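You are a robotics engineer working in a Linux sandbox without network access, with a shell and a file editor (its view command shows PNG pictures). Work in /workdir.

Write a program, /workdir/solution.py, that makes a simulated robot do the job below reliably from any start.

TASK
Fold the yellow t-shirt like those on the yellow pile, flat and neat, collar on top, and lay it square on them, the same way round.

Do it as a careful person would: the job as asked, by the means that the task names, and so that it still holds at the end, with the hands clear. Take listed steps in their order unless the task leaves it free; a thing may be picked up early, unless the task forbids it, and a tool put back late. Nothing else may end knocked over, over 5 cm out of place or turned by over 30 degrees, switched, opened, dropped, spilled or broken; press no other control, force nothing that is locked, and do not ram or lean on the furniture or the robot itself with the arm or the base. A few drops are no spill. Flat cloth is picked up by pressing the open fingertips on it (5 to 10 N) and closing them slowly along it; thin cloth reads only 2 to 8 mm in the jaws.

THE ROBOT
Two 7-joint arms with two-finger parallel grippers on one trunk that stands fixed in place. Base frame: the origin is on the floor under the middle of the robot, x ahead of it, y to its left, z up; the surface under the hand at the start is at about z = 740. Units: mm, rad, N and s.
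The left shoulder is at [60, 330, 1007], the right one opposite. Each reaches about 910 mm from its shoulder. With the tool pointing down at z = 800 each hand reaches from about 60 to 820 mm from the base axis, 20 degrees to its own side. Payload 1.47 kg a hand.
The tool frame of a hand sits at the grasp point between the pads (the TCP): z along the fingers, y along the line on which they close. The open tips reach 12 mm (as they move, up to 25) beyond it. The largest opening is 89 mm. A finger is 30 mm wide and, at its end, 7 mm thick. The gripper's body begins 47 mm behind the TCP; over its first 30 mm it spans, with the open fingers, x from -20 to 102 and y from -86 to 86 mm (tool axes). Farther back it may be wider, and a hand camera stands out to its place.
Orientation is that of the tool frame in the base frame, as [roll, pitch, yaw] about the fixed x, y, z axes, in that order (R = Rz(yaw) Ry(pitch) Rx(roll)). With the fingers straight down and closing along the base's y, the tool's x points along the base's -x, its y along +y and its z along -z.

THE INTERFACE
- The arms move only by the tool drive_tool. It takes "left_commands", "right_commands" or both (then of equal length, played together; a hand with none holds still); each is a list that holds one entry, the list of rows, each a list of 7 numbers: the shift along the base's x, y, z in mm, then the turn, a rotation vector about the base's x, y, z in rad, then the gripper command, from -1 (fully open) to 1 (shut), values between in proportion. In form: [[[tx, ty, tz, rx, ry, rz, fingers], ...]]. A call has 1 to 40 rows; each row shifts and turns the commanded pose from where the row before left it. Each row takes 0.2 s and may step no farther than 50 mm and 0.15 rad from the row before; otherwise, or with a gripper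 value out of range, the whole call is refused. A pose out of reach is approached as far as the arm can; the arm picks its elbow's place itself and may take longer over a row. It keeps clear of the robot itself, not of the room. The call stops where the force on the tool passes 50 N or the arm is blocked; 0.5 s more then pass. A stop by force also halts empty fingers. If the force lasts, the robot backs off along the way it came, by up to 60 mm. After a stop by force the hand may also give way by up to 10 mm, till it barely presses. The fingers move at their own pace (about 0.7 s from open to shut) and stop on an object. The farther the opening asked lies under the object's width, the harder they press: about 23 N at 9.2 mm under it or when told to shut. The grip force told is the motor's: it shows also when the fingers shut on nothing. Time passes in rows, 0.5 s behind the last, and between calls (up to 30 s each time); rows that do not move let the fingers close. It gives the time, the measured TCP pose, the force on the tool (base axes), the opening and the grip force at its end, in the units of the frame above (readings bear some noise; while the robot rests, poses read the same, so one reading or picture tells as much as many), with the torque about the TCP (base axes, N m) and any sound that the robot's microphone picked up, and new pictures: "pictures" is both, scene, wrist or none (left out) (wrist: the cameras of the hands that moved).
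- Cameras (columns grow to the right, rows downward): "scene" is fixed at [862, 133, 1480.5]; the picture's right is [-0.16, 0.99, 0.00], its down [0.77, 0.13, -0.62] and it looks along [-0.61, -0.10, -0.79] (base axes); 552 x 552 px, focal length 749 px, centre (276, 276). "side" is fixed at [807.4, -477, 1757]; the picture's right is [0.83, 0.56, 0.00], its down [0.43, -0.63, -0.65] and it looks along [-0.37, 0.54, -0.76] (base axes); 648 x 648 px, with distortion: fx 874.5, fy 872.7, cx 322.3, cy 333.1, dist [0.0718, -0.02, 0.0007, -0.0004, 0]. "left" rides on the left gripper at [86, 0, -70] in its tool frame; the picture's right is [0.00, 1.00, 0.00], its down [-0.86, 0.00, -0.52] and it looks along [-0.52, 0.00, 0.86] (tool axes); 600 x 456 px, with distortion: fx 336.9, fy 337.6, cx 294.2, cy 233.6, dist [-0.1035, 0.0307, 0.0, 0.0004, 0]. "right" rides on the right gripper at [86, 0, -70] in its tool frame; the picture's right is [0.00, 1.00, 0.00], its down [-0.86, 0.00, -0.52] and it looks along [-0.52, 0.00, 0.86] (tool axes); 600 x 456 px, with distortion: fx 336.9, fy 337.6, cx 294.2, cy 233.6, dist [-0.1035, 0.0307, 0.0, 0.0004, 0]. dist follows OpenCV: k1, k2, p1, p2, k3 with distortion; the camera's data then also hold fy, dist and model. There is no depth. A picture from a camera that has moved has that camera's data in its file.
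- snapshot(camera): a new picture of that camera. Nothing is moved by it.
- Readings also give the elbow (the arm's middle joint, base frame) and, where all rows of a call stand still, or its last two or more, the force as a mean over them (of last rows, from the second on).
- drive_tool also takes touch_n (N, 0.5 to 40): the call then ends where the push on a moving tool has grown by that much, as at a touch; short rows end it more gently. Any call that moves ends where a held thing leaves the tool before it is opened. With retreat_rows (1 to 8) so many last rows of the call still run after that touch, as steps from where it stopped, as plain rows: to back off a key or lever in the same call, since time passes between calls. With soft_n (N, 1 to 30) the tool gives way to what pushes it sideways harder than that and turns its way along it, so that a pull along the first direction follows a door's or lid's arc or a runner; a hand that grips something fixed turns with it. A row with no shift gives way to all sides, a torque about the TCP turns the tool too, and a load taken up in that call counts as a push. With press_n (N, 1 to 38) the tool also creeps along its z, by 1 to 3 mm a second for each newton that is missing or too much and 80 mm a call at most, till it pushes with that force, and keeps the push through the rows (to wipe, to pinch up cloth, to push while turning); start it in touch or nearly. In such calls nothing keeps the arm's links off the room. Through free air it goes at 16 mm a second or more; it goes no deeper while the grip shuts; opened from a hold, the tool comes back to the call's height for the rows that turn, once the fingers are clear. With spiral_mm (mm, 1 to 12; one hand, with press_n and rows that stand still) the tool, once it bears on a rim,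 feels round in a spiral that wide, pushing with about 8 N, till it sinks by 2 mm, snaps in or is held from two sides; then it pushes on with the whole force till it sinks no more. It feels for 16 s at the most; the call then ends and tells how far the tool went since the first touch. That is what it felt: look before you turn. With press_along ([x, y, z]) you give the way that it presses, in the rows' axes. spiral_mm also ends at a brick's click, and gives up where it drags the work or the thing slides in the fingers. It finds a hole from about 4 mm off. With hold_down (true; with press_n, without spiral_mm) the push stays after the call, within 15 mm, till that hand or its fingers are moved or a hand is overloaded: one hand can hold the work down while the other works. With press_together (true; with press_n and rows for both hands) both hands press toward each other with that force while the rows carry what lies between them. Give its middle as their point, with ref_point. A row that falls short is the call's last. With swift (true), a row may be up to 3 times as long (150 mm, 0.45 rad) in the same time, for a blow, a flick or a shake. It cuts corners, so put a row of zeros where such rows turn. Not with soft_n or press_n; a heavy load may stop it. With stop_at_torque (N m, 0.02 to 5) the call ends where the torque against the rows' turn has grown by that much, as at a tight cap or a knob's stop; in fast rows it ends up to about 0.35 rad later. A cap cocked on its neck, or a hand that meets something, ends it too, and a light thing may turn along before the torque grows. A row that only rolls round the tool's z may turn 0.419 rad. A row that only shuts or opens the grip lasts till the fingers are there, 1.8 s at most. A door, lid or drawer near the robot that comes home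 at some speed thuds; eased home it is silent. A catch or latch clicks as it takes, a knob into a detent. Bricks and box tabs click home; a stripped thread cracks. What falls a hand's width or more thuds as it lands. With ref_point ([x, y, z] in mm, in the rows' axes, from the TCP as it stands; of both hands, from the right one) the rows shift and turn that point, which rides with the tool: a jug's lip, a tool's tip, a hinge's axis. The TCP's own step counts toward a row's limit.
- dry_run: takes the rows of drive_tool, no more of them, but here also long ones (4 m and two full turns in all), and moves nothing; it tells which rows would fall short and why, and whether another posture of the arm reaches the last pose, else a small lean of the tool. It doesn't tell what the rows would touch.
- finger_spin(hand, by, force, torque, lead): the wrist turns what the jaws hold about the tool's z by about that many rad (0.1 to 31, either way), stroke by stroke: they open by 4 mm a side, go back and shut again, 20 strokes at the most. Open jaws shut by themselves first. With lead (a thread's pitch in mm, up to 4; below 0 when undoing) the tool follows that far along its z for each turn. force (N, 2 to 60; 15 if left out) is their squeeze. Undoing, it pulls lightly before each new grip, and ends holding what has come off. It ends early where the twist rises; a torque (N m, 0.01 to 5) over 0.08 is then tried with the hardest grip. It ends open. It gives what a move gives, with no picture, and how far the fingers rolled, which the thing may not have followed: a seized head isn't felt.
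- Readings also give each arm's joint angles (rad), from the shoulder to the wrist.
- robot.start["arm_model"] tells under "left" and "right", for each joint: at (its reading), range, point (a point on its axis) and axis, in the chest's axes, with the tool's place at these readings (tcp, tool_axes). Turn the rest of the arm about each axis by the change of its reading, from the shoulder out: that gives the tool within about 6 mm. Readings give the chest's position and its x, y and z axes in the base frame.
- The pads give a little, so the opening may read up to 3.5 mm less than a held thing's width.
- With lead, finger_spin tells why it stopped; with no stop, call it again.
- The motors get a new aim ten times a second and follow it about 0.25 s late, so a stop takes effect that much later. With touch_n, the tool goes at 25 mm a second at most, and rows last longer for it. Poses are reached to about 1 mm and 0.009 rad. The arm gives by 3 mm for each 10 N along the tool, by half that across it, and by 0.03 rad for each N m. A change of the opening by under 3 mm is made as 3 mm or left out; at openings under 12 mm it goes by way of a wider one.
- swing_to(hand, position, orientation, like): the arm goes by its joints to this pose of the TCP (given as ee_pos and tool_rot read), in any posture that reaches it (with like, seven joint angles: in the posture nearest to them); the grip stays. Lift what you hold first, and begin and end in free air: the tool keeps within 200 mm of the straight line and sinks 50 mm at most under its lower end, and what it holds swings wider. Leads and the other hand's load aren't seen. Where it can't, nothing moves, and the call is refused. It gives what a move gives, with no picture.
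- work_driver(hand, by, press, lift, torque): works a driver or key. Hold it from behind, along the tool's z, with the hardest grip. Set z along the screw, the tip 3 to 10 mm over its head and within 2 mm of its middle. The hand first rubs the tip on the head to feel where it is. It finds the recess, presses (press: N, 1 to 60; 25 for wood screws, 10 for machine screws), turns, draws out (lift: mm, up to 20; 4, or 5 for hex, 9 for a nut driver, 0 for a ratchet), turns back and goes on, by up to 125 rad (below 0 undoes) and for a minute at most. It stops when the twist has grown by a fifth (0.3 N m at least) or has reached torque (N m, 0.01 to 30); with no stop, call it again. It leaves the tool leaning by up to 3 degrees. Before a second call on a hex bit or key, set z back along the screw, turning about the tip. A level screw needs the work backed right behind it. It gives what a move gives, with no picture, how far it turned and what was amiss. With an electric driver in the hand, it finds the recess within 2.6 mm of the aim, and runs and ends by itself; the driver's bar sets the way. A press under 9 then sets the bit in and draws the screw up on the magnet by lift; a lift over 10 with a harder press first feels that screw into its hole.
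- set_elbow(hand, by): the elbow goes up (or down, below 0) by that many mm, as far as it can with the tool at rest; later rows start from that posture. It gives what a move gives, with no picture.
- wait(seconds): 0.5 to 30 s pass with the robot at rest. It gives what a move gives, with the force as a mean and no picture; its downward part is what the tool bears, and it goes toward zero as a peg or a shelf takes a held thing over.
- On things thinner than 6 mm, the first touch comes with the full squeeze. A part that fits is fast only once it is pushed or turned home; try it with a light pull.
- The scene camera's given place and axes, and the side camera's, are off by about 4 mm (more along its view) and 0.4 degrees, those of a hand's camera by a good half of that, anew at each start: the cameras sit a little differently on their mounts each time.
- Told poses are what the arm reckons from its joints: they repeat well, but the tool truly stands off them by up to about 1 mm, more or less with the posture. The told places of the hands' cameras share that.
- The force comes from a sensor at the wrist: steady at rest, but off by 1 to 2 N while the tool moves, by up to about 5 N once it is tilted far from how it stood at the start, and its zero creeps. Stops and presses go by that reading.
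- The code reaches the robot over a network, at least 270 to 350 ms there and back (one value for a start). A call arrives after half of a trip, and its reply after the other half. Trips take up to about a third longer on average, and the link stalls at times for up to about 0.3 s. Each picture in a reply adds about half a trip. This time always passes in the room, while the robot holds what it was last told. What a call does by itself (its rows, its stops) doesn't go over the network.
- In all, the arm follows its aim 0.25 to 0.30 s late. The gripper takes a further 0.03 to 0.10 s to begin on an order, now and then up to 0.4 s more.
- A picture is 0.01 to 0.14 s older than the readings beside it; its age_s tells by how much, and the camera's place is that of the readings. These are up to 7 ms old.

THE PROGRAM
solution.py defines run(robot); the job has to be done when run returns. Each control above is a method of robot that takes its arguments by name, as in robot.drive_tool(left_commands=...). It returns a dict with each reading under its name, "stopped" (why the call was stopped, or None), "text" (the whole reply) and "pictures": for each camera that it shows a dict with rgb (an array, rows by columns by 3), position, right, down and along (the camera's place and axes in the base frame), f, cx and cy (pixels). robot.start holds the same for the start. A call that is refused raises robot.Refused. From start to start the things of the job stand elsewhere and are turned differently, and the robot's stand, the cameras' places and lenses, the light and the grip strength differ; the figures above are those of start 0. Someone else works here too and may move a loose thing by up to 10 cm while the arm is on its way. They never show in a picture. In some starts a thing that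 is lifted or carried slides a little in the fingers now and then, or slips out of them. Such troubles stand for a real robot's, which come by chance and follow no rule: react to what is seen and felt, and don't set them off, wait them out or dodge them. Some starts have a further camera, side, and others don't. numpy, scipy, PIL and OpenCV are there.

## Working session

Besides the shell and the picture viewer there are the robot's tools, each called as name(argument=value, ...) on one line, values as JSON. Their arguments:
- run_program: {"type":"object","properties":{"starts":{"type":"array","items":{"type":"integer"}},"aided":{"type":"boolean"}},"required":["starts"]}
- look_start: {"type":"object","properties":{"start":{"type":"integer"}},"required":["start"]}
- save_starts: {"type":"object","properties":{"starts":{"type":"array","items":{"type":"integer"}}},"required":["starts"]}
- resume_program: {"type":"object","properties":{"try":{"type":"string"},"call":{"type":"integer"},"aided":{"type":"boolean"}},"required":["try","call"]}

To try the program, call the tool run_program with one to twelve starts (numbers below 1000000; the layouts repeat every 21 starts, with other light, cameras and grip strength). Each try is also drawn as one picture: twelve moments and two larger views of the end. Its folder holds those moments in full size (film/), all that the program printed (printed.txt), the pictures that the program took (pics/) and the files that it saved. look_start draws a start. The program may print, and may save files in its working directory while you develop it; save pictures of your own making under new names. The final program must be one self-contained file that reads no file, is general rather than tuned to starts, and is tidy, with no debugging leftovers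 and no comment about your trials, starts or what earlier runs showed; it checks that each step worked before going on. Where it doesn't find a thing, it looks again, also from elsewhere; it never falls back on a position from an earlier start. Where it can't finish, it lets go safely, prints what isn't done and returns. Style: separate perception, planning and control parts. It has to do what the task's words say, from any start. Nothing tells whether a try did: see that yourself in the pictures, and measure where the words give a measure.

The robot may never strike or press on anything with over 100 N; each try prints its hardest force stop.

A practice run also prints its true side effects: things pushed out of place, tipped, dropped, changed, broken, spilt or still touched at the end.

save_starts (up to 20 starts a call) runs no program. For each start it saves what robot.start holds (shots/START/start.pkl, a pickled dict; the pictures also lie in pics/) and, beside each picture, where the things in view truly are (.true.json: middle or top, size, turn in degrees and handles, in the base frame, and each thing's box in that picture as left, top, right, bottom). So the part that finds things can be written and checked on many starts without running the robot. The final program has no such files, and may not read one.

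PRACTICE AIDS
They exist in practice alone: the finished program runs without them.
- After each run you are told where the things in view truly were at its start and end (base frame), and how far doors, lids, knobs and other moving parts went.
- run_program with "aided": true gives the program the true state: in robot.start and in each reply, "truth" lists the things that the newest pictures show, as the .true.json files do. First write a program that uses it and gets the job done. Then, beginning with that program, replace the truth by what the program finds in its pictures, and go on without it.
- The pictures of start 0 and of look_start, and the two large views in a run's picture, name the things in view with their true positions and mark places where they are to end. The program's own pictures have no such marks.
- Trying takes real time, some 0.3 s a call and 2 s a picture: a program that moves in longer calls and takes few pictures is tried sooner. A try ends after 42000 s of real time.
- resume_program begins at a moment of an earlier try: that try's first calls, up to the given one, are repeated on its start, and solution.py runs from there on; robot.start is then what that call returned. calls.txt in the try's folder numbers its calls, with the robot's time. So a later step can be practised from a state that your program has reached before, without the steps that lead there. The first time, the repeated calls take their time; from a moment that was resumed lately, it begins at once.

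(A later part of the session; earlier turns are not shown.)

```bash
cd /workdir; cat src/c_plan.py
```

```text
# ======================================================================================
# Planning
# ======================================================================================

SHOULDERS = {"left": 60 + 330j, "right": 60 - 330j}
SHOULDER_HEIGHT = 1007.0 - TABLE_Z
UPPER_ARM, FOREARM, WRIST_OFFSET, HAND_LENGTH = 297.7, 351.2, 76.0, 271.4
MAST, MAST_RADIUS = -20 + 0j, 100.0
FINGERTIP = 24.4  # how far nearly shut fingers reach beyond the TCP
# The hand as balls: x, y, z from the fingertips in tool axes, and radius.
HAND_BALLS = np.array([(0, 18, -19, 16), (0, -18, -19, 16), (0, 0, -55, 30), (0, 55, -95, 32), (0, -55, -95, 32),
                       (84, 0, -100, 32), (0, 0, -130, 48), (0, 0, -200, 45), (0, 0, -280, 55)], float)
RADII = np.concatenate([HAND_BALLS[:, 3], np.full(5, 55.0)])
ORDERS = ((0, 1), (1, 0))  # which of two grips the left and the right hand take
UNFOLDABLE = 8.0           # the cost of a site from which the shirt has to be moved again
BEARINGS = np.exp(2j * np.pi * np.arange(24) / 24)


def finger_reach(opening):
    """How far the fingertips reach beyond the TCP at this opening."""
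    return np.sqrt(55 ** 2 - (opening / 2 - 9) ** 2) - 30


@dataclass
class Pose:
    """Where a hand's fingertips are and how it is held. Yaw and lean may be arrays."""
    point: complex
    height: float  # of the lowest edge of the fingertips over the table
    yaw: complex   # the side on which the camera stands out; the jaws close across it
    lean: complex  # the way the fingers point off the vertical, and by how many rad

    def axes(self):
        zero = np.zeros(np.shape(self.yaw))
        spin = Rotation.from_rotvec(np.stack([zero, zero, np.angle(self.yaw)], -1))
        tilt = Rotation.from_rotvec(np.stack([np.imag(self.lean), -np.real(self.lean), zero], -1))
        return (tilt * spin).as_matrix() * [1, -1, -1]

    def tip(self, axes):
        return in_space(self.point, self.height + 13 * np.abs(axes[..., 2, 0]) + 10 * np.abs(axes[..., 2, 1]))


def penalty(value, fine, limit):
    """Zero up to the fine value, one at the limit and infinite beyond it."""
    share = np.maximum((value - fine) / (limit - fine), 0)
    return np.where(share > 1, np.inf, share ** 2)


def arm_balls(hand, poses):
    """Balls that fill the arm in each of these poses, and the distance from shoulder to wrist."""
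    axes = poses.axes()
    tip, along = poses.tip(axes), axes[..., 2]
    shoulder = in_space(SHOULDERS[hand], SHOULDER_HEIGHT)
    wrist = tip - HAND_LENGTH * along - shoulder
    aside = wrist - np.sum(wrist * along, -1, keepdims=True) * along
    wrist -= WRIST_OFFSET * aside / np.linalg.norm(aside, axis=-1, keepdims=True)
    stretch = np.linalg.norm(wrist, axis=-1, keepdims=True)
    out = wrist / stretch
    up = [0, 0, 1] - out[:, 2:] * out
    ahead = np.clip((stretch ** 2 + UPPER_ARM ** 2 - FOREARM ** 2) / (2 * stretch), -UPPER_ARM, UPPER_ARM)
    elbow = ahead * out + np.sqrt(UPPER_ARM ** 2 - ahead ** 2) * up / np.linalg.norm(up, axis=-1, keepdims=True)
    forearm = shoulder + wrist[:, None] + np.linspace(0, 1, 5)[:, None] * (elbow - wrist)[:, None]
    palm = tip[:, None] + np.einsum("kij,bj->kbi", axes, HAND_BALLS[:, :3])
    return np.concatenate([palm, forearm], 1), stretch[:, 0]


def reach_cost(hand, point, height=0.0):
    """A quick guess at how hard it is for a hand to work at these points."""
    distance = np.abs(point - SHOULDERS[hand])
    return (penalty(distance, 690, 850 + 0.15 * min(height, 400)) + penalty(-distance, -380, -270)
            + penalty(-np.real(point), -300, -225))


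def pair_cost(left, right, height=0.0):
    """The same for both hands at once; they work best side by side."""
    twist = np.abs(np.angle((left - right) / 1j))
    return reach_cost("left", left, height) + reach_cost("right", right, height) + penalty(twist, 0.5, 2.1)


def either_cost(grips, goals):
    """The same for moving two grips (last axis) to their goals, with either hand on either."""
    return np.minimum(*(np.maximum(pair_cost(grips[..., i], grips[..., 1 - i]), pair_cost(goals[..., i], goals[..., 1 - i]))
                        for i in (0, 1)))


@dataclass
class Hold:
    """Two grips by which the whole shirt is lifted, to be laid down again with the hands leading."""
    grips: np.ndarray      # where they lie on the table
    places: np.ndarray     # where they are on the shirt, seen from its back
    lead: complex          # the way the hands go in that frame
    length: float          # of what hangs below the hands
    footprint: np.ndarray  # the outline of the shirt once it lies

    def course(self, site, order):
        """Where the hands are, as (points, height), when they begin and when they end laying it at a site."""
        end = {hand: site.world(self.places[i]) for hand, i in zip(HANDS, order)}
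        back = site.turn * self.lead * (self.length + P["extra"])
        return ({hand: point - back for hand, point in end.items()}, self.length + 5.0), (end, P["end"])


@dataclass
class Fold:
    """Two grips that are turned over a line, all in the shirt's frame."""
    grips: np.ndarray
    line: complex    # a point of the line
    across: complex  # the way over it
    layers: float    # how thick the cloth lies under the grips when they are over, in mm
    takeup: float    # by how much the grips stop short of their mirror images

    def goals(self):
        goals = self.grips + self.across * (2 * np.real((self.line - self.grips) / self.across) - self.takeup)
        return goals + P["tension"] * unit(goals - goals[::-1])

    def route(self, frame, hands):
        """The arcs of the hands, given as {hand: index of its grip}."""
        ways = self.goals() - self.grips
        return [({hand: frame.world(self.grips[i] + share * ways[i]) for hand, i in hands.items()},
                 {hand: share * self.layers + rise * abs(ways[i]) for hand, i in hands.items()}, 1)
                for share, rise in ((0.12, 0.2), (0.35, 0.33), (0.6, 0.31), (0.85, 0.16), (1.0, 0.0))]


def side_fold(side, top, corner, line=PILE_HALF.real):
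    return Fold(np.array([top, corner]), side * line, -side + 0j, P["layers"], P["takeup"])


def cross_fold(corners):
    return Fold(np.array(corners), -2j * PILE_HALF.imag, 1j, P["layers2"], P["takeup2"])


USUAL_FOLDS = [side_fold(1, 180 - 90j, 140 - 400j), side_fold(-1, -180 - 90j, -140 - 400j), cross_fold([72 - 408j, -72 - 408j])]
USUAL_SPINE = {"left": 70 - 210j, "right": -70 - 210j}


class Planner:
    """Chooses how the hands are held and where the shirt goes, given the table and the pile."""

    def __init__(self, table, pile):
        self.table, self.pile = table, pile
        self.sides = MAP[table.top].imag.min(), MAP[table.top].imag.max()

    def off_pile(self, points, height=0.0):
        """Distance of points from the pile; below zero inside it."""
        local = self.pile.local(points)
        over = np.stack(np.broadcast_arrays(np.abs(local.real) - PILE_HALF.real - 4, np.abs(local.imag) - PILE_HALF.imag - 4,
                                            height - PILE_HEIGHT), -1)
        return np.linalg.norm(np.maximum(over, 0), axis=-1) + np.minimum(over.max(-1), 0)

    def options(self, hand, poses, cost):
        """The best of one hand's possible poses, with their balls and costs."""
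        balls, stretch = arm_balls(hand, poses)
        points, heights = balls[..., 0] + 1j * balls[..., 1], balls[..., 2] - TABLE_Z
        beside = np.minimum(points.imag - self.sides[0], self.sides[1] - points.imag)
        room = np.minimum(np.maximum(beside, heights - 400), np.minimum(heights, self.off_pile(points, heights))) - RADII
        room = np.minimum(room, np.abs(points - MAST) - MAST_RADIUS - RADII)
        fingers = (self.off_pile(points, heights) - RADII)[:, :2]
        roll = np.abs(np.angle(poses.yaw / (poses.point - SHOULDERS[hand])))
        cost = (cost + 0.4 * penalty(stretch, 585, 630) + 0.6 * penalty(-stretch, -260, -175) + 0.6 * penalty(roll, 1.4, 2.3)
                + penalty(-room[:, 2:].min(1), -20, -5) + 0.3 * penalty(-fingers.min(1), -2, 3))
        best = np.argsort(cost)[:40]
        return [Pose(poses.point, poses.height, poses.yaw[i], poses.lean[i]) for i in best], balls[best], cost[best]

    def stance(self, choices):
        """The best pose for each hand out of its options, with the arms clear of each other."""
        if len(choices) == 1:
            (hand, (poses, _, cost)), = choices.items()
            return {hand: poses[0]}, cost[0]
        (lefts, a, cost_a), (rights, b, cost_b) = choices["left"], choices["right"]
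        gaps = np.linalg.norm(a[:, None, :, None] - b[None, :, None, :], axis=-1) - RADII[:, None] - RADII
        cost = cost_a[:, None] + cost_b + penalty(-gaps.min((2, 3)), -50, -15)
        i, j = np.unravel_index(np.argmin(cost), cost.shape)
        return {"left": lefts[i], "right": rights[j]}, cost[i, j]

    def pinch(self, points, ridges, height=0.0, bearings=BEARINGS):
        """A stance for pinching up pleats that run along these directions, and its cost."""
        turns, tilts = (a.ravel() for a in np.meshgrid(bearings, [0.0, 0.2, 0.35, 0.5, 0.65, 0.8]))
        cost = (turns.imag / 0.7) ** 2 + ((tilts - 0.3) / 0.9) ** 2
        return self.stance({hand: self.options(hand, Pose(point, height, ridges[hand] * turns, ridges[hand] * turns * tilts), cost)
                            for hand, point in points.items()})

    def carry(self, stance, route):
        """Stances along a route of (points, height, turn of the held cloth), and their cost."""
        leans = np.append(0, np.outer([0.15, 0.3, 0.5, 0.7, 0.9, 1.1, 1.3, 1.45], BEARINGS))
        twists, shifts = (a.ravel() for a in np.meshgrid(np.exp(0.3j * np.arange(-3, 4)), np.arange(-1, len(leans))))
        square = {hand: pose.yaw for hand, pose in stance.items()}
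        stances, worst = [], 0.0
        for points, heights, turn in route:
            choices = {}
            for hand, point in points.items():
                height = heights[hand] if isinstance(heights, dict) else heights
                square[hand] *= turn
                yaw, kept = square[hand] * twists, stance[hand].lean * turn
                lean = np.where(shifts < 0, kept, leans[shifts])
                cost = (0.8 * np.angle(twists) ** 2 + 0.3 * np.abs(yaw - stance[hand].yaw * turn) ** 2 + 0.6 * np.abs(lean - kept) ** 2
                        + np.abs(lean) ** 2 * 8 / (20 + height) + 2 * np.minimum(np.real(lean / yaw), 0) ** 2)
                choices[hand] = self.options(hand, Pose(point, height, yaw, lean), cost)
            stance, cost = self.stance(choices)
            stances.append(stance)
            worst = max(worst, cost)
        return stances, worst

    def free_cost(self, points, edge=25.0, pile=35.0):
        """How badly cloth at these points (last axis) comes near the table's edge or the pile."""
        return (penalty(-self.table.margin(points).min(-1), -edge, 5)
                + penalty(-self.off_pile(points).min(-1), -pile - 40, -pile + 25))

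    def take(self, grips):
        """Ways to take two grips with either hand on either, as (cost, order, stance); the easier first."""
        ways = []
        for order in ORDERS:
            left, right = grips[list(order)]
            if np.isfinite(pair_cost(left, right)):
                stance, cost = self.pinch({"left": left, "right": right}, {"left": unit(right - left), "right": unit(left - right)})
                ways.append((cost + pair_cost(left, right), order, stance))
        return sorted((way for way in ways if np.isfinite(way[0])), key=lambda way: way[0])

    def stroke(self, fold, frame, hands):
        """The cost and the stances of turning over some of a fold's grips, from the pinch on."""
        stance, cost = self.pinch({hand: frame.world(fold.grips[i]) for hand, i in hands.items()},
                                  {hand: 1j * frame.turn * fold.across for hand in hands})
        if not np.isfinite(cost):
            return cost, []
        stances, worst = self.carry(stance, fold.route(frame, hands))
        return cost + 0.5 * worst, [stance] + stances

    def fold(self, fold, frame):
        """The cost and the stances of a fold with both hands."""
        return min((self.stroke(fold, frame, dict(zip(HANDS, order))) for order in ORDERS), key=lambda way: way[0])

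    def folding_cost(self, sites):
        """A quick guess at how hard it is to fold a shirt at each site and to take it from there."""
        frames = Frame(sites.origin[:, None], sites.turn[:, None])
        cost = sum(either_cost(frames.world(fold.grips), frames.world(fold.goals())) for fold in USUAL_FOLDS)
        return cost + np.minimum(pair_cost(*(sites.world(USUAL_SPINE[hand]) for hand in HANDS)), P["one_hand"])

    def site(self, hold, order, for_folding):
        """The cost of laying the held shirt at the best site, and that site."""
        sites = all_sites()
        start, end = hold.course(sites, order)
        cost = pair_cost(*start[0].values(), start[1]) + pair_cost(*end[0].values())
        sites, cost = Frame(sites.origin[np.isfinite(cost)], sites.turn[np.isfinite(cost)]), cost[np.isfinite(cost)]
        cost += self.free_cost(sites.origin[:, None] + sites.turn[:, None] * hold.footprint)
        cost += 2 * penalty(np.abs(sites.world(hold.footprint.mean()) - 500), 0, 700)
        if for_folding:
            cost += np.minimum(self.folding_cost(sites), UNFOLDABLE)
        found = []
        ranked = np.argsort(cost)
        for i in ranked[np.sort(np.unique(sites.turn[ranked], return_index=True)[1])[:5]]:
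            site = Frame(sites.origin[i], sites.turn[i])
            start, end = hold.course(site, order)
            span = unit(end[0]["right"] - end[0]["left"])
            stance, extra = self.pinch(end[0], {"left": span, "right": -span})
            extra += self.carry(stance, glide(end, start, 250.0))[1]
            if for_folding:
                extra += 0.5 * min(sum(self.fold(fold, site)[0] for fold in USUAL_FOLDS), UNFOLDABLE)
            found.append((cost[i] + 0.5 * extra, site))
        return min(found, key=lambda way: way[0])

    def delivery(self, frame, grips, length):
        """The cost and the stances of lifting the folded shirt by its spine and laying it face up on the pile.

        The stances come as the pinch, the way through the air and the way down on to the pile.
        """
        points = {hand: frame.world(grip) for hand, grip in grips.items()}
        goals = {hand: self.pile.world(-grip.real + 1j * (PILE_HALF.imag - length + P["spine_end"])) for hand, grip in grips.items()}
        over = {hand: goal + 1j * self.pile.turn * (length + P["spine_drag"]) for hand, goal in goals.items()}
        lifted = {hand: point + 0.6j * frame.turn * length for hand, point in points.items()}
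        high = PILE_HEIGHT + length + 10
        angle = np.angle(-self.pile.turn / frame.turn)
        ways = []
        for sense, turn in [(1, None)] if len(grips) == 2 else [(sense, turn) for sense in (1, -1) for turn in (angle, angle - np.copysign(2 * np.pi, angle))]:
            stance, cost = self.pinch(points, {hand: sense * frame.turn for hand in grips},
                                      bearings=BEARINGS if turn is None else BEARINGS[BEARINGS.real > 0.5])
            flight = [(points, 40.0, 1)] + glide((points, 40.0), (lifted, high), 250.0) + glide((lifted, high), (over, high), angle=turn)
            landing = glide((over, high - 25), (goals, PILE_HEIGHT + P["spine_h"]), 80.0)
            stances, worst = self.carry(stance, flight + landing)
            ways.append((cost + worst, stance, stances[:len(flight)], stances[len(flight):]))
        return min(ways, key=lambda way: way[0])

    def s_lay(self, frame, grips, length):
        points = {hand: frame.world(grip) for hand, grip in grips.items()}
        def at(v):
            return {hand: self.pile.world(-grip.real + 1j * v) for hand, grip in grips.items()}
        hang = length + np.mean([grip.imag for grip in grips.values()]) - 12
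        lifted = {hand: point - 0.4j * frame.turn * length for hand, point in points.items()}
        high = PILE_HEIGHT + hang + 30
        hem = P["hem_v"]
        stance, cost = self.pinch(points, {hand: frame.turn for hand in grips})
        flight = [(points, 40.0, 1)] + glide((points, 40.0), (lifted, high), 250.0) + glide((lifted, high), (at(hem + 15), high))
        landing = (glide((at(hem + 15), high - 25), (at(-120), PILE_HEIGHT + hang - (hem + 120) + 5), 80.0)
                   + [(at(-60), PILE_HEIGHT + hang - (hem + 120) - 20, 1)]
                   + glide((at(-60), PILE_HEIGHT + hang - (hem + 120) - 20), (at(P["top_v"]), PILE_HEIGHT + P["spine_h"]), 80.0))
        stances, worst = self.carry(stance, flight + landing)
        return cost + worst, stance, stances[:len(flight)], stances[len(flight):]

    def free_spot(self, hand):
        """A place with room for the shirt that a hand reaches with ease."""
        spots = MAP[::10, ::10].ravel()
        room = np.minimum(self.table.margin(spots), self.off_pile(spots))
        return spots[np.argmin(reach_cost(hand, spots) + penalty(-room, -260, 0) + penalty(np.abs(spots - 500), 0, 900))]


def glide(start, end, step=150.0, angle=None):
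    """A route from one (points, height) to another; what two hands hold turns with them and is not stretched."""
    (a, low), (b, high) = start, end
    middles = [np.mean(list(points.values())) for points in (a, b)]
    growth, angle = 1.0, angle or 0.0
    if len(a) == 2:
        spans = [(points["left"] - points["right"]) / 1j for points in (a, b)]
        growth, angle = abs(spans[1] / spans[0]), np.angle(spans[1]) - np.angle(spans[0])
    count = int(np.ceil(max(np.hypot(abs(middles[1] - middles[0]), high - low) / step, abs(angle) / 0.5, 1)))
    route = []
    for share in np.arange(1, count + 1) / count:
        frame = Frame(middles[0] + share * (middles[1] - middles[0]), np.exp(1j * angle * share) * (1 + share * (growth - 1)))
        route.append(({hand: frame.world(point - middles[0]) for hand, point in a.items()},
                      low + share * (high - low), np.exp(1j * angle / count)))
    return route


def look_pose(hand, target, height):
    """The pose that holds a hand's camera this high, as nearly over the target as it can."""
    offset = target - SHOULDERS[hand]
    out = np.clip(abs(offset), 430, 640)
    pose = Pose(0j, 0.0, unit(offset), unit(offset) * (0.34 + np.arctan2(abs(offset) - out, height)))
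    axes = pose.axes()
    tip = in_space(SHOULDERS[hand] + unit(offset) * out, height) - axes @ [86, 0, -70 - FINGERTIP]
    return Pose(tip[0] + 1j * tip[1], tip[2] - pose.tip(axes)[2], pose.yaw, pose.lean)


def rest_pose(hand):
    """A pose from which a hand neither hides the table nor hinders the other one."""
    point = SHOULDERS[hand] + 290 + 0.12j * SHOULDERS[hand].imag
    return Pose(point, 380.0, 1 + 0j, 0.15 + 0j)


def all_sites():
    """Frames all over the table, as one frame of arrays."""
    x, y, turn = (a.ravel() for a in np.meshgrid(np.arange(220, 920, 20), np.arange(-500, 700, 20), BEARINGS))
    return Frame(x + 1j * y, turn)
```

```bash
cd /workdir; cat src/d_ctrl.py src/e_job.py
```

```text
# ======================================================================================
# Control
# ======================================================================================

WIDE_OPEN, PINCH_OPEN, SHUT = 89.0, 34.0, 0.0
PINCH_FORCE = 6.0
HOVER = 110.0
ELBOW_UP = [0.0, -0.3, 0.0, 1.3, 0.0, 1.2, 0.0]


class Arms:
    """Moves the hands through poses and reads their sensors."""

    def __init__(self, robot):
        self.robot, self.reading = robot, robot.start
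        self.jaws = {hand: WIDE_OPEN for hand in HANDS}

    def tcp(self, hand):
        return np.array(self.reading[hand + "_ee_pos"], float)

    def axes(self, hand):
        return Rotation.from_euler("xyz", self.reading[hand + "_tool_rot"]).as_matrix()

    def tip(self, hand):
        return self.tcp(hand) + FINGERTIP * self.axes(hand)[:, 2]

    def pose(self, hand):
        axes, tip = self.axes(hand), self.tip(hand)
        lean = unit(complex(*axes[:2, 2])) * np.arccos(np.clip(-axes[2, 2], -1, 1))
        yaw = unit(complex(*Rotation.from_rotvec([-lean.imag, lean.real, 0]).apply(axes[:, 0])[:2]))
        level = Pose(complex(*tip[:2]), 0.0, yaw, lean)
        return Pose(level.point, tip[2] - level.tip(axes)[2], yaw, lean)

    def stance(self, hands=HANDS):
        return {hand: self.pose(hand) for hand in hands}

    def opening(self, hand):
        return self.reading[hand + "_gripper_width"]

    def holds(self, hand):
        return self.jaws[hand] == SHUT and self.opening(hand) > 0.7

    def photo(self, hand):
        picture = self.robot.snapshot(camera=hand)["pictures"][hand]
        return Photo(picture, self.tcp(hand), self.axes(hand), self.opening(hand))

    def swing(self, hand, pose):
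        """Go to a pose by the joints, ending with the elbow up and the wrist unwound."""
        axes = pose.axes()
        self.reading = self.robot.swing_to(hand=hand, position=(pose.tip(axes) - FINGERTIP * axes[:, 2]).tolist(),
                                           orientation=Rotation.from_matrix(axes).as_euler("xyz").tolist(), like=ELBOW_UP)

    def drive(self, rows, **options):
        """Play rows of (shift, turn) for each hand, with the jaws as they are set."""
        for first in range(0, len(next(iter(rows.values()))), 40):
            commands = {hand + "_commands": [[[*map(float, row), command(self.jaws[hand])]
                                              for row in steps[first:first + 40]]] for hand, steps in rows.items()}
            self.reading = self.robot.drive_tool(**commands, **options)
            if self.reading["stopped"]:
                break
        return self.reading["stopped"]

    def rows_through(self, stances, paces):
        """Rows that lead the fingertips straight from stance to stance, so many mm in each row."""
        now = {hand: (self.tip(hand), self.axes(hand)) for hand in stances[0]}
        rows = {hand: [] for hand in now}
        for stance, pace in zip(stances, np.broadcast_to(paces, len(stances))):
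            goal = {hand: (pose.tip(pose.axes()), pose.axes()) for hand, pose in stance.items()}
            shifts = {hand: goal[hand][0] - now[hand][0] for hand in now}
            turns = {hand: Rotation.from_matrix(goal[hand][1] @ now[hand][1].T).as_rotvec() for hand in now}
            count = max(int(np.ceil(max(np.linalg.norm(shifts[hand]) / pace, np.linalg.norm(turns[hand]) / 0.14, 0.1))) for hand in now)
            for hand, (tip, axes) in now.items():
                shares = np.linspace(0, 1, count + 1)[:, None]
                tcps = tip + shares * shifts[hand] - FINGERTIP * Rotation.from_rotvec(shares * turns[hand]).apply(axes[:, 2])
                rows[hand] += [np.append(shift, turns[hand] / count) for shift in np.diff(tcps, axis=0)]
            now = goal
        return rows

    def follow(self, stances, paces=45.0, jaws=None, touch=None):
        """Move through stances; with touch, gives whether that force ended the move early."""
        if jaws is not None:
            self.jaws.update({hand: jaws for hand in stances[0]})
        stopped = self.drive(self.rows_through(stances, paces), **({"touch_n": touch} if touch else {}))
        if stopped and touch:
            return True
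        if stopped:
            raise Setback(f"a move was stopped: {stopped}")
        for hand, pose in stances[-1].items():
            if np.linalg.norm(pose.tip(pose.axes()) - self.tip(hand)) > 15:
                raise Setback(f"the {hand} hand fell short of its goal")
        return False

    def travel(self, stance, jaws):
        """Bring empty hands to a stance in free air, by the joints if the straight way is barred."""
        try:
            self.follow([stance], jaws=jaws)
        except Setback:
            for poses in ({hand: rest_pose(hand) for hand in HANDS}, stance):
                for hand, pose in poses.items():
                    self.swing(hand, pose)

    def pinch(self, stance, opening, thickness, shift=0j):
        """From above, press the open fingertips on the cloth and shut them, shifting the hands meanwhile."""
        self.follow([raised(stance, thickness + 45)], jaws=opening)
        self.follow([raised(stance, thickness)], 10, touch=10)
        openings = np.concatenate([np.full(P["still"], opening), np.linspace(opening, SHUT, P["shut"] + 1)[1:]])
        shares = -np.diff(openings, prepend=opening) / opening
        rows = [[[share * shift.real, share * shift.imag, 0, 0, 0, 0, command(width)] for share, width in zip(shares, openings)]]
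        self.jaws.update({hand: SHUT for hand in stance})
        self.reading = self.robot.drive_tool(**{hand + "_commands": rows for hand in stance}, press_n=PINCH_FORCE, press_along=[0, 0, -1])
        if self.reading["stopped"] or not all(self.holds(hand) for hand in stance):
            raise Setback("a pinch took no cloth")

    def carry(self, stances, paces):
        """Move with cloth in the fingers and make sure that it is still there."""
        self.follow(stances, paces)
        if not all(self.holds(hand) for hand in stances[0]):
            raise Setback("the cloth slipped out of the fingers")

    def release(self, stance, away=0j):
        """Open the fingers, stroke what they held flat in the given direction and lift them."""
        self.follow([raised(stance, 0, away * 0.5 * PINCH_OPEN)], 6, jaws=PINCH_OPEN)
        self.follow([raised(stance, 2, away * P["sweep"]), raised(stance, 30, away * (P["sweep"] + 8)),
                     raised(stance, HOVER, away * (P["sweep"] + 8))], [12, 20, 45])


def command(opening):
    return 1 - 2 * opening / WIDE_OPEN


def raised(stance, by, shift=0j):
    return {hand: Pose(pose.point + shift, pose.height + by, pose.yaw, pose.lean) for hand, pose in stance.items()}


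# ======================================================================================
# The job
# ======================================================================================

LOOK_HEIGHT = 570.0
PACKET_HEIGHT = 20.0


class Job:
    def __init__(self, robot):
        self.arms = Arms(robot)
        self.table = Table()
        self.plan = None
        self.cloth = None
        self.near = 550 + 100j  # where to look for the shirt
        self.last_hold = None

    # ---- looking

    def photo_of(self, target, height=LOOK_HEIGHT):
        """A picture from above; the other hand keeps out of the way."""
        hand = min(HANDS, key=lambda h: abs(abs(target - SHOULDERS[h]) - 540))
        self.arms.travel({h: look_pose(h, target, height) if h == hand else rest_pose(h) for h in HANDS}, WIDE_OPEN)
        self.arms.drive({hand: [np.zeros(6)]})
        photo = self.arms.photo(hand)
        self.table.add(photo.top_view(0))
        return photo

    def survey(self):
        """Find the table and the pile, and roughly the shirt."""
        for hand in HANDS:
            self.arms.swing(hand, look_pose(hand, 540 + 0.88j * SHOULDERS[hand].imag, LOOK_HEIGHT))
        photos = [self.arms.photo(hand) for hand in HANDS]
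        for photo in photos:
            self.table.add(photo.top_view(0))
        for target in (720 - 400j, 720 + 0j, 720 + 400j, 450 - 550j, 450 + 550j, 400 + 0j):
            piles = [pile for photo in photos for pile in find_piles(photo, self.table)]
            if piles:
                break
            photos.append(self.photo_of(target))
        else:
            raise Setback("the pile is not to be seen")
        self.plan = Planner(self.table, piles[0])
        cloth = Cloth(photos, self.table, self.plan.pile)
        self.near = cloth.middle if cloth.found else self.near

    def find_pile(self):
        """Look at the pile again, as it may have been moved."""
        near = self.plan.pile.origin
        for height in (440, 520):
            piles = [pile for pile in find_piles(self.photo_of(near, height), self.table) if abs(pile.origin - near) < 140]
            if piles:
                self.plan = Planner(self.table, piles[0])
                return piles[0]

    def look(self):
        """See the whole shirt, from more places if one picture does not show all of it."""
        photos, target = [], self.near
        elsewhere = [450 + 0j, 500 + 400j, 500 - 400j, 800 + 200j, 800 - 200j]
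        while len(photos) < 6:
            photos.append(self.photo_of(target))
            self.cloth = Cloth(photos, self.table, self.plan.pile)
            if not self.cloth.found:
                target = elsewhere[(len(photos) - 1) % len(elsewhere)]
            elif len(self.cloth.unseen) >= 5:
                target = (self.cloth.unseen[len(self.cloth.unseen) // 2] + self.cloth.middle) / 2
            else:
                break
        if not self.cloth.found:
            raise Setback("the shirt is not to be seen")
        self.near = self.cloth.middle
        self.plan = Planner(self.table, self.plan.pile)

    # ---- taking hold and letting go

    def take(self, stance, opening=PINCH_OPEN, thickness=5.0, shift=0j):
        """Pinch the cloth, after a look from close by that it still lies there."""
        idle = {hand: rest_pose(hand) for hand in HANDS if hand not in stance}
        self.arms.travel({**raised(stance, HOVER + 60), **idle}, opening)
        self.arms.follow([raised(stance, HOVER)])
        if not all(self.cloth.still_at(self.arms.photo(hand), pose.point) for hand, pose in stance.items()):
            raise Setback("the shirt has been moved")
        self.arms.pinch(stance, opening, thickness, shift)

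    def let_go(self):
        """Put down on the table whatever still hangs in the fingers, and lift the open hands."""
        arms = self.arms
        holding = [hand for hand in HANDS if arms.holds(hand) and arms.pose(hand).height > 130]
        for hand in HANDS:
            if hand not in holding[:1]:
                pose = arms.pose(hand)
                arms.follow([{hand: pose}], jaws=PINCH_OPEN)
                arms.follow([raised({hand: pose}, max(HOVER + 60 - pose.height, 0))], 20)
                if holding:
                    arms.follow([{hand: rest_pose(hand)}])
        for hand in holding[:1]:
            pose, spot = arms.pose(hand), self.plan.free_spot(hand)
            above = ({hand: spot + 120j}, max(pose.height, 420.0))
            route = glide(({hand: pose.point}, pose.height), above) + glide(above, ({hand: spot - 120j}, 60.0))
            stances, _ = self.plan.carry({hand: pose}, route)
            self.near = spot
            arms.follow(stances, 35)
            arms.release(stances[-1])

    # ---- spreading

    def holds(self):
        """The holds that the shirt offers: by the hem and by the shoulders."""
        cloth, holds = self.cloth, {}
        sides = np.array([-1, 1] if cloth.print_area > 300 else [1, -1])
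        hem, collar = cloth.hem(), cloth.collar()
        if hem is not None:
            frame = Frame(np.mean(hem), unit(hem[0] - hem[1]))
            grips = np.array(hem) + frame.turn * (np.array([-18, 18]) + 13j)
            half = min(HEM_HALF - 18, abs(grips[0] - grips[1]) / 2 + 8) + P["slack"] / 2
            holds["hem"] = Hold(grips, sides * half - 1j * (SHIRT_LENGTH - 15), -1j, SHIRT_LENGTH - 15, FOOTPRINT)
        if collar is not None:
            arc, run = int(P["arc"] / STEP), P["arc"] - STEP * (len(COLLAR_SHAPE) // 2)
            index = cloth.nearest(collar.world(COLLAR_SHAPE[[-1, 0]])) + np.array([1, -1]) * int(run / STEP)
            place = HALF_SHAPE[arc] - 1j * P["inset"] * unit(HALF_SHAPE[arc + 5] - HALF_SHAPE[arc - 5])
            holds["shoulders"] = Hold(cloth.along(index) + P["inset"] * cloth.inward(index),
                                      sides * (place.real + P["slack"] / 2) + 1j * place.imag, 1j, SHIRT_LENGTH + place.imag, FOOTPRINT)
        return holds

    def spread(self):
        """Lift the shirt by the best hold that it offers and lay it down flatter."""
        ways = []
        for name, hold in self.holds().items():
            for cost, order, stance in self.plan.take(hold.grips):
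                laying, site = self.plan.site(hold, order, for_folding=True)
                note("way", name, order, cost, laying, site)
                ways.append((cost + laying + 3 * (name == self.last_hold), name, hold, order, stance, site))
        ways = [way for way in ways if np.isfinite(way[0])]
        if not ways:
            self.last_hold = None
            return self.shake_out()
        _, self.last_hold, hold, order, stance, site = min(ways, key=lambda way: way[0])
        span = abs(hold.places[0] - hold.places[1])
        rise = self.rise(stance, span, hold.length + 70)
        self.take(stance)
        self.arms.carry(rise, 35)
        self.lay(hold, order, site, rise[-1])

    def shake_out(self):
        """Lift the shirt by two far corners of its outline, stretch it and lay it down."""
        cloth = self.cloth
        tips = cloth.along(cloth.tips())
        bulk = [np.sum(np.abs(MAP[cloth.mask] - tip) < 40) for tip in tips]
        grips = tips + 15 * unit(cloth.middle - tips)
        ways = [(abs(a - b), min(bulk[i], bulk[j]) + 0.5 * max(bulk[i], bulk[j]), way[2])
                for i, a in enumerate(grips) for j, b in enumerate(grips[:i]) if abs(a - b) > 150
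                for way in self.plan.take(np.array([a, b]))[:1]]
        if not ways:
            raise Setback("no two corners of the shirt can be taken")
        longest = max(way[0] for way in ways)
        span, _, stance = max((way for way in ways if way[0] > 0.85 * longest), key=lambda way: way[1])
        rise = self.rise(stance, span, 420.0)
        self.take(stance, 45.0, 8.0)
        self.arms.carry(rise, 35)
        half = self.stretch(rise[-1]) / 2
        outline = np.array([-half, half, half - 200j, 60 - 340j, -60 - 340j, -half - 200j, -half])
        hold = Hold(None, np.array([half, -half]), 1j, 350.0, resampled(outline, 40))
        (cost, site), order = min(((self.plan.site(hold, order, for_folding=False), order) for order in ORDERS), key=lambda way: way[0][0])
        if not np.isfinite(cost):
            raise Setback("there is no room to lay the shirt down")
        self.lay(hold, order, site, self.arms.stance())

    def rise(self, stance, span, height):
        """Stances that lift what both hands hold until it hangs free in front of the robot."""
        points = {hand: pose.point for hand, pose in stance.items()}
        middle = (points["left"] + points["right"]) / 2
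        middle = np.clip(middle.real, 440, 560) + 1j * np.clip(middle.imag, -100, 100)
        top = {"left": middle + 0.5j * span, "right": middle - 0.5j * span}
        return self.plan.carry(stance, [(points, 120.0, 1)] + glide((points, 120.0), (top, height)))[0]

    def stretch(self, stance):
        """Draw the hands apart until the cloth is taut; gives how far apart they may be."""
        middle = (stance["left"].point + stance["right"].point) / 2
        stances, _ = self.plan.carry(stance, [({"left": middle + 260j, "right": middle - 260j}, stance["left"].height, 1)])
        taut = self.arms.follow(stances, 5, touch=2.4)
        if not all(self.arms.holds(hand) for hand in HANDS):
            raise Setback("the cloth slipped out of the fingers")
        return abs(self.arms.pose("left").point - self.arms.pose("right").point) - (14 if taut else 0)

    def lay(self, hold, order, site, stance):
        """Let the hanging shirt touch the table with its lower end, and draw it out flat."""
        start, end = hold.course(site, order)
        now = {hand: pose.point for hand, pose in stance.items()}, stance["left"].height
        approach = glide(now, (start[0], max(now[1], start[1])))
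        stances, _ = self.plan.carry(stance, approach + glide(start, end))
        self.near = site.world(hold.footprint.mean())
        self.arms.carry(stances, [35] * len(approach) + [P["pace"]] * (len(stances) - len(approach)))
        self.arms.release(stances[-1], site.turn * hold.lead)

    # ---- folding

    def next_folds(self, form):
        """The folds that may come next."""
        cloth, frame = self.cloth, form.frame
        if len(form.folded) == 2:
            return [cross_fold([cloth.corner_grip(frame, side, 20 + 1j * P["fold_inset"]) for side in (1, -1)])]
        line = PILE_HALF.real + np.clip(sum(PILE_HALF.real - reach for reach in form.folded.values()) * 0.6, -8, 8)
        return [side_fold(side, cloth.sleeve_grip(frame, side, P["fold_inset"] + 3), cloth.corner_grip(frame, side, P["fold_inset"] + 18j), line)
                for side in (1, -1) if side not in form.folded]

    def fold(self, form):
        """Make the next fold; gives False if the hands cannot do that, and what follows, where the shirt lies."""
        ways = [(*self.plan.fold(fold, form.frame), fold) for fold in self.next_folds(form)]
        note("folds", [way[0] for way in ways])
        if not all(np.isfinite(way[0]) for way in ways):
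            return False
        _, stances, fold = max(ways, key=lambda way: way[0])
        note("fold", fold.grips, fold.goals(), stances[0])
        across = form.frame.turn * fold.across
        self.take(stances[0], thickness=fold.layers / 2, shift=P["anchor"] * across * PINCH_OPEN / 2)
        self.arms.carry(stances[1:], 15)
        self.arms.release(stances[-1], across)
        return True

    # ---- laying it on the pile

    def deliver(self, form):
        """Lift the folded shirt by its spine and lay it on the pile; gives False if it is out of reach."""
        corners = [self.cloth.corner_grip(form.frame, side, 24 + 1j * P["spine_inset"]) for side in (1, -1)]
        middle = np.mean(corners).real
        frame = Frame(form.frame.world(middle), form.frame.turn)
        ways = []
        for grips in ({"left": corners[0] - middle, "right": corners[1] - middle}, *({hand: np.mean(corners) - middle} for hand in HANDS)):
            cost, *stances = self.plan.delivery(frame, grips, form.length)
            note("delivery", list(grips), cost)
            ways.append((cost + 10 * (len(grips) != P["hands"]), *stances))
        cost, stance, flight, landing = min(ways, key=lambda way: way[0])
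        if not np.isfinite(cost):
            return False
        note("deliver", stance, flight[-1], landing[-1])
        self.take(stance, P["spine_open"], PACKET_HEIGHT)
        self.arms.carry(flight, 30)
        for hand in HANDS: self.arms.photo(hand)
        self.arms.robot.snapshot(camera="scene")
        self.arms.carry(landing, 15)
        self.arms.release(landing[-1], -1j * self.plan.pile.turn)
        return True

    def deliver_strip(self, form):
        frame = Frame(form.frame.world((form.folded[1] - form.folded[-1]) / 2), form.frame.turn)
        half = sum(form.folded.values()) / 2 - 20
        cost, stance, flight, landing = self.plan.s_lay(frame, {"left": half - 30j, "right": -half - 30j}, form.length)
        note("s_lay", cost, stance, landing[-1])
        self.take(stance, PINCH_OPEN, 12.0, -1j * frame.turn * PINCH_OPEN / 2)
        self.arms.carry(flight, 30)
        self.arms.robot.snapshot(camera="scene")
        self.arms.carry(landing, 15)
        self.arms.release(landing[-1], 1j * self.plan.pile.turn)
        return True

    def inspect(self):
        photo = self.photo_of(self.plan.pile.origin, 440)
        for top in find_piles(photo, self.table, PILE_HEIGHT + PACKET_HEIGHT):
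            note("top", self.plan.pile.local(top.origin), float(np.degrees(np.angle(top.turn / self.plan.pile.turn))))
        return True

    def advance(self):
        """Look, and take the next step; gives True once the shirt lies on the pile."""
        if self.plan is None:
            self.survey()
        self.find_pile()
        self.look()
        form = self.cloth.form()
        note("form", *([form.frame, form.length, str(form.folded)] if form else []))
        if form is not None and P["force_hem"] and self.last_hold != "hem" and not form.folded:
            form = None
        if form is not None and P["slay"] and len(form.folded) == 2:
            return self.deliver_strip(form) and self.inspect()
        if form is not None and form.length < 0.75 * SHIRT_LENGTH:
            if len(form.folded) == 2 and self.deliver(form):
                return self.inspect()
        elif form is not None and self.fold(form):
            self.folding = True
            return False
        if getattr(self, "folding", False) and P.get("halt", True):
            return True
        self.spread()
        return False


def run(robot):
    job = Job(robot)
    for _ in range(P["rounds"]):
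        try:
            if job.advance():
                return
        except (Setback, robot.Refused) as trouble:
            print("Setback:", trouble)
            job.let_go()
    job.look()
    print("Not done: the shirt is not folded and on the pile.")
```

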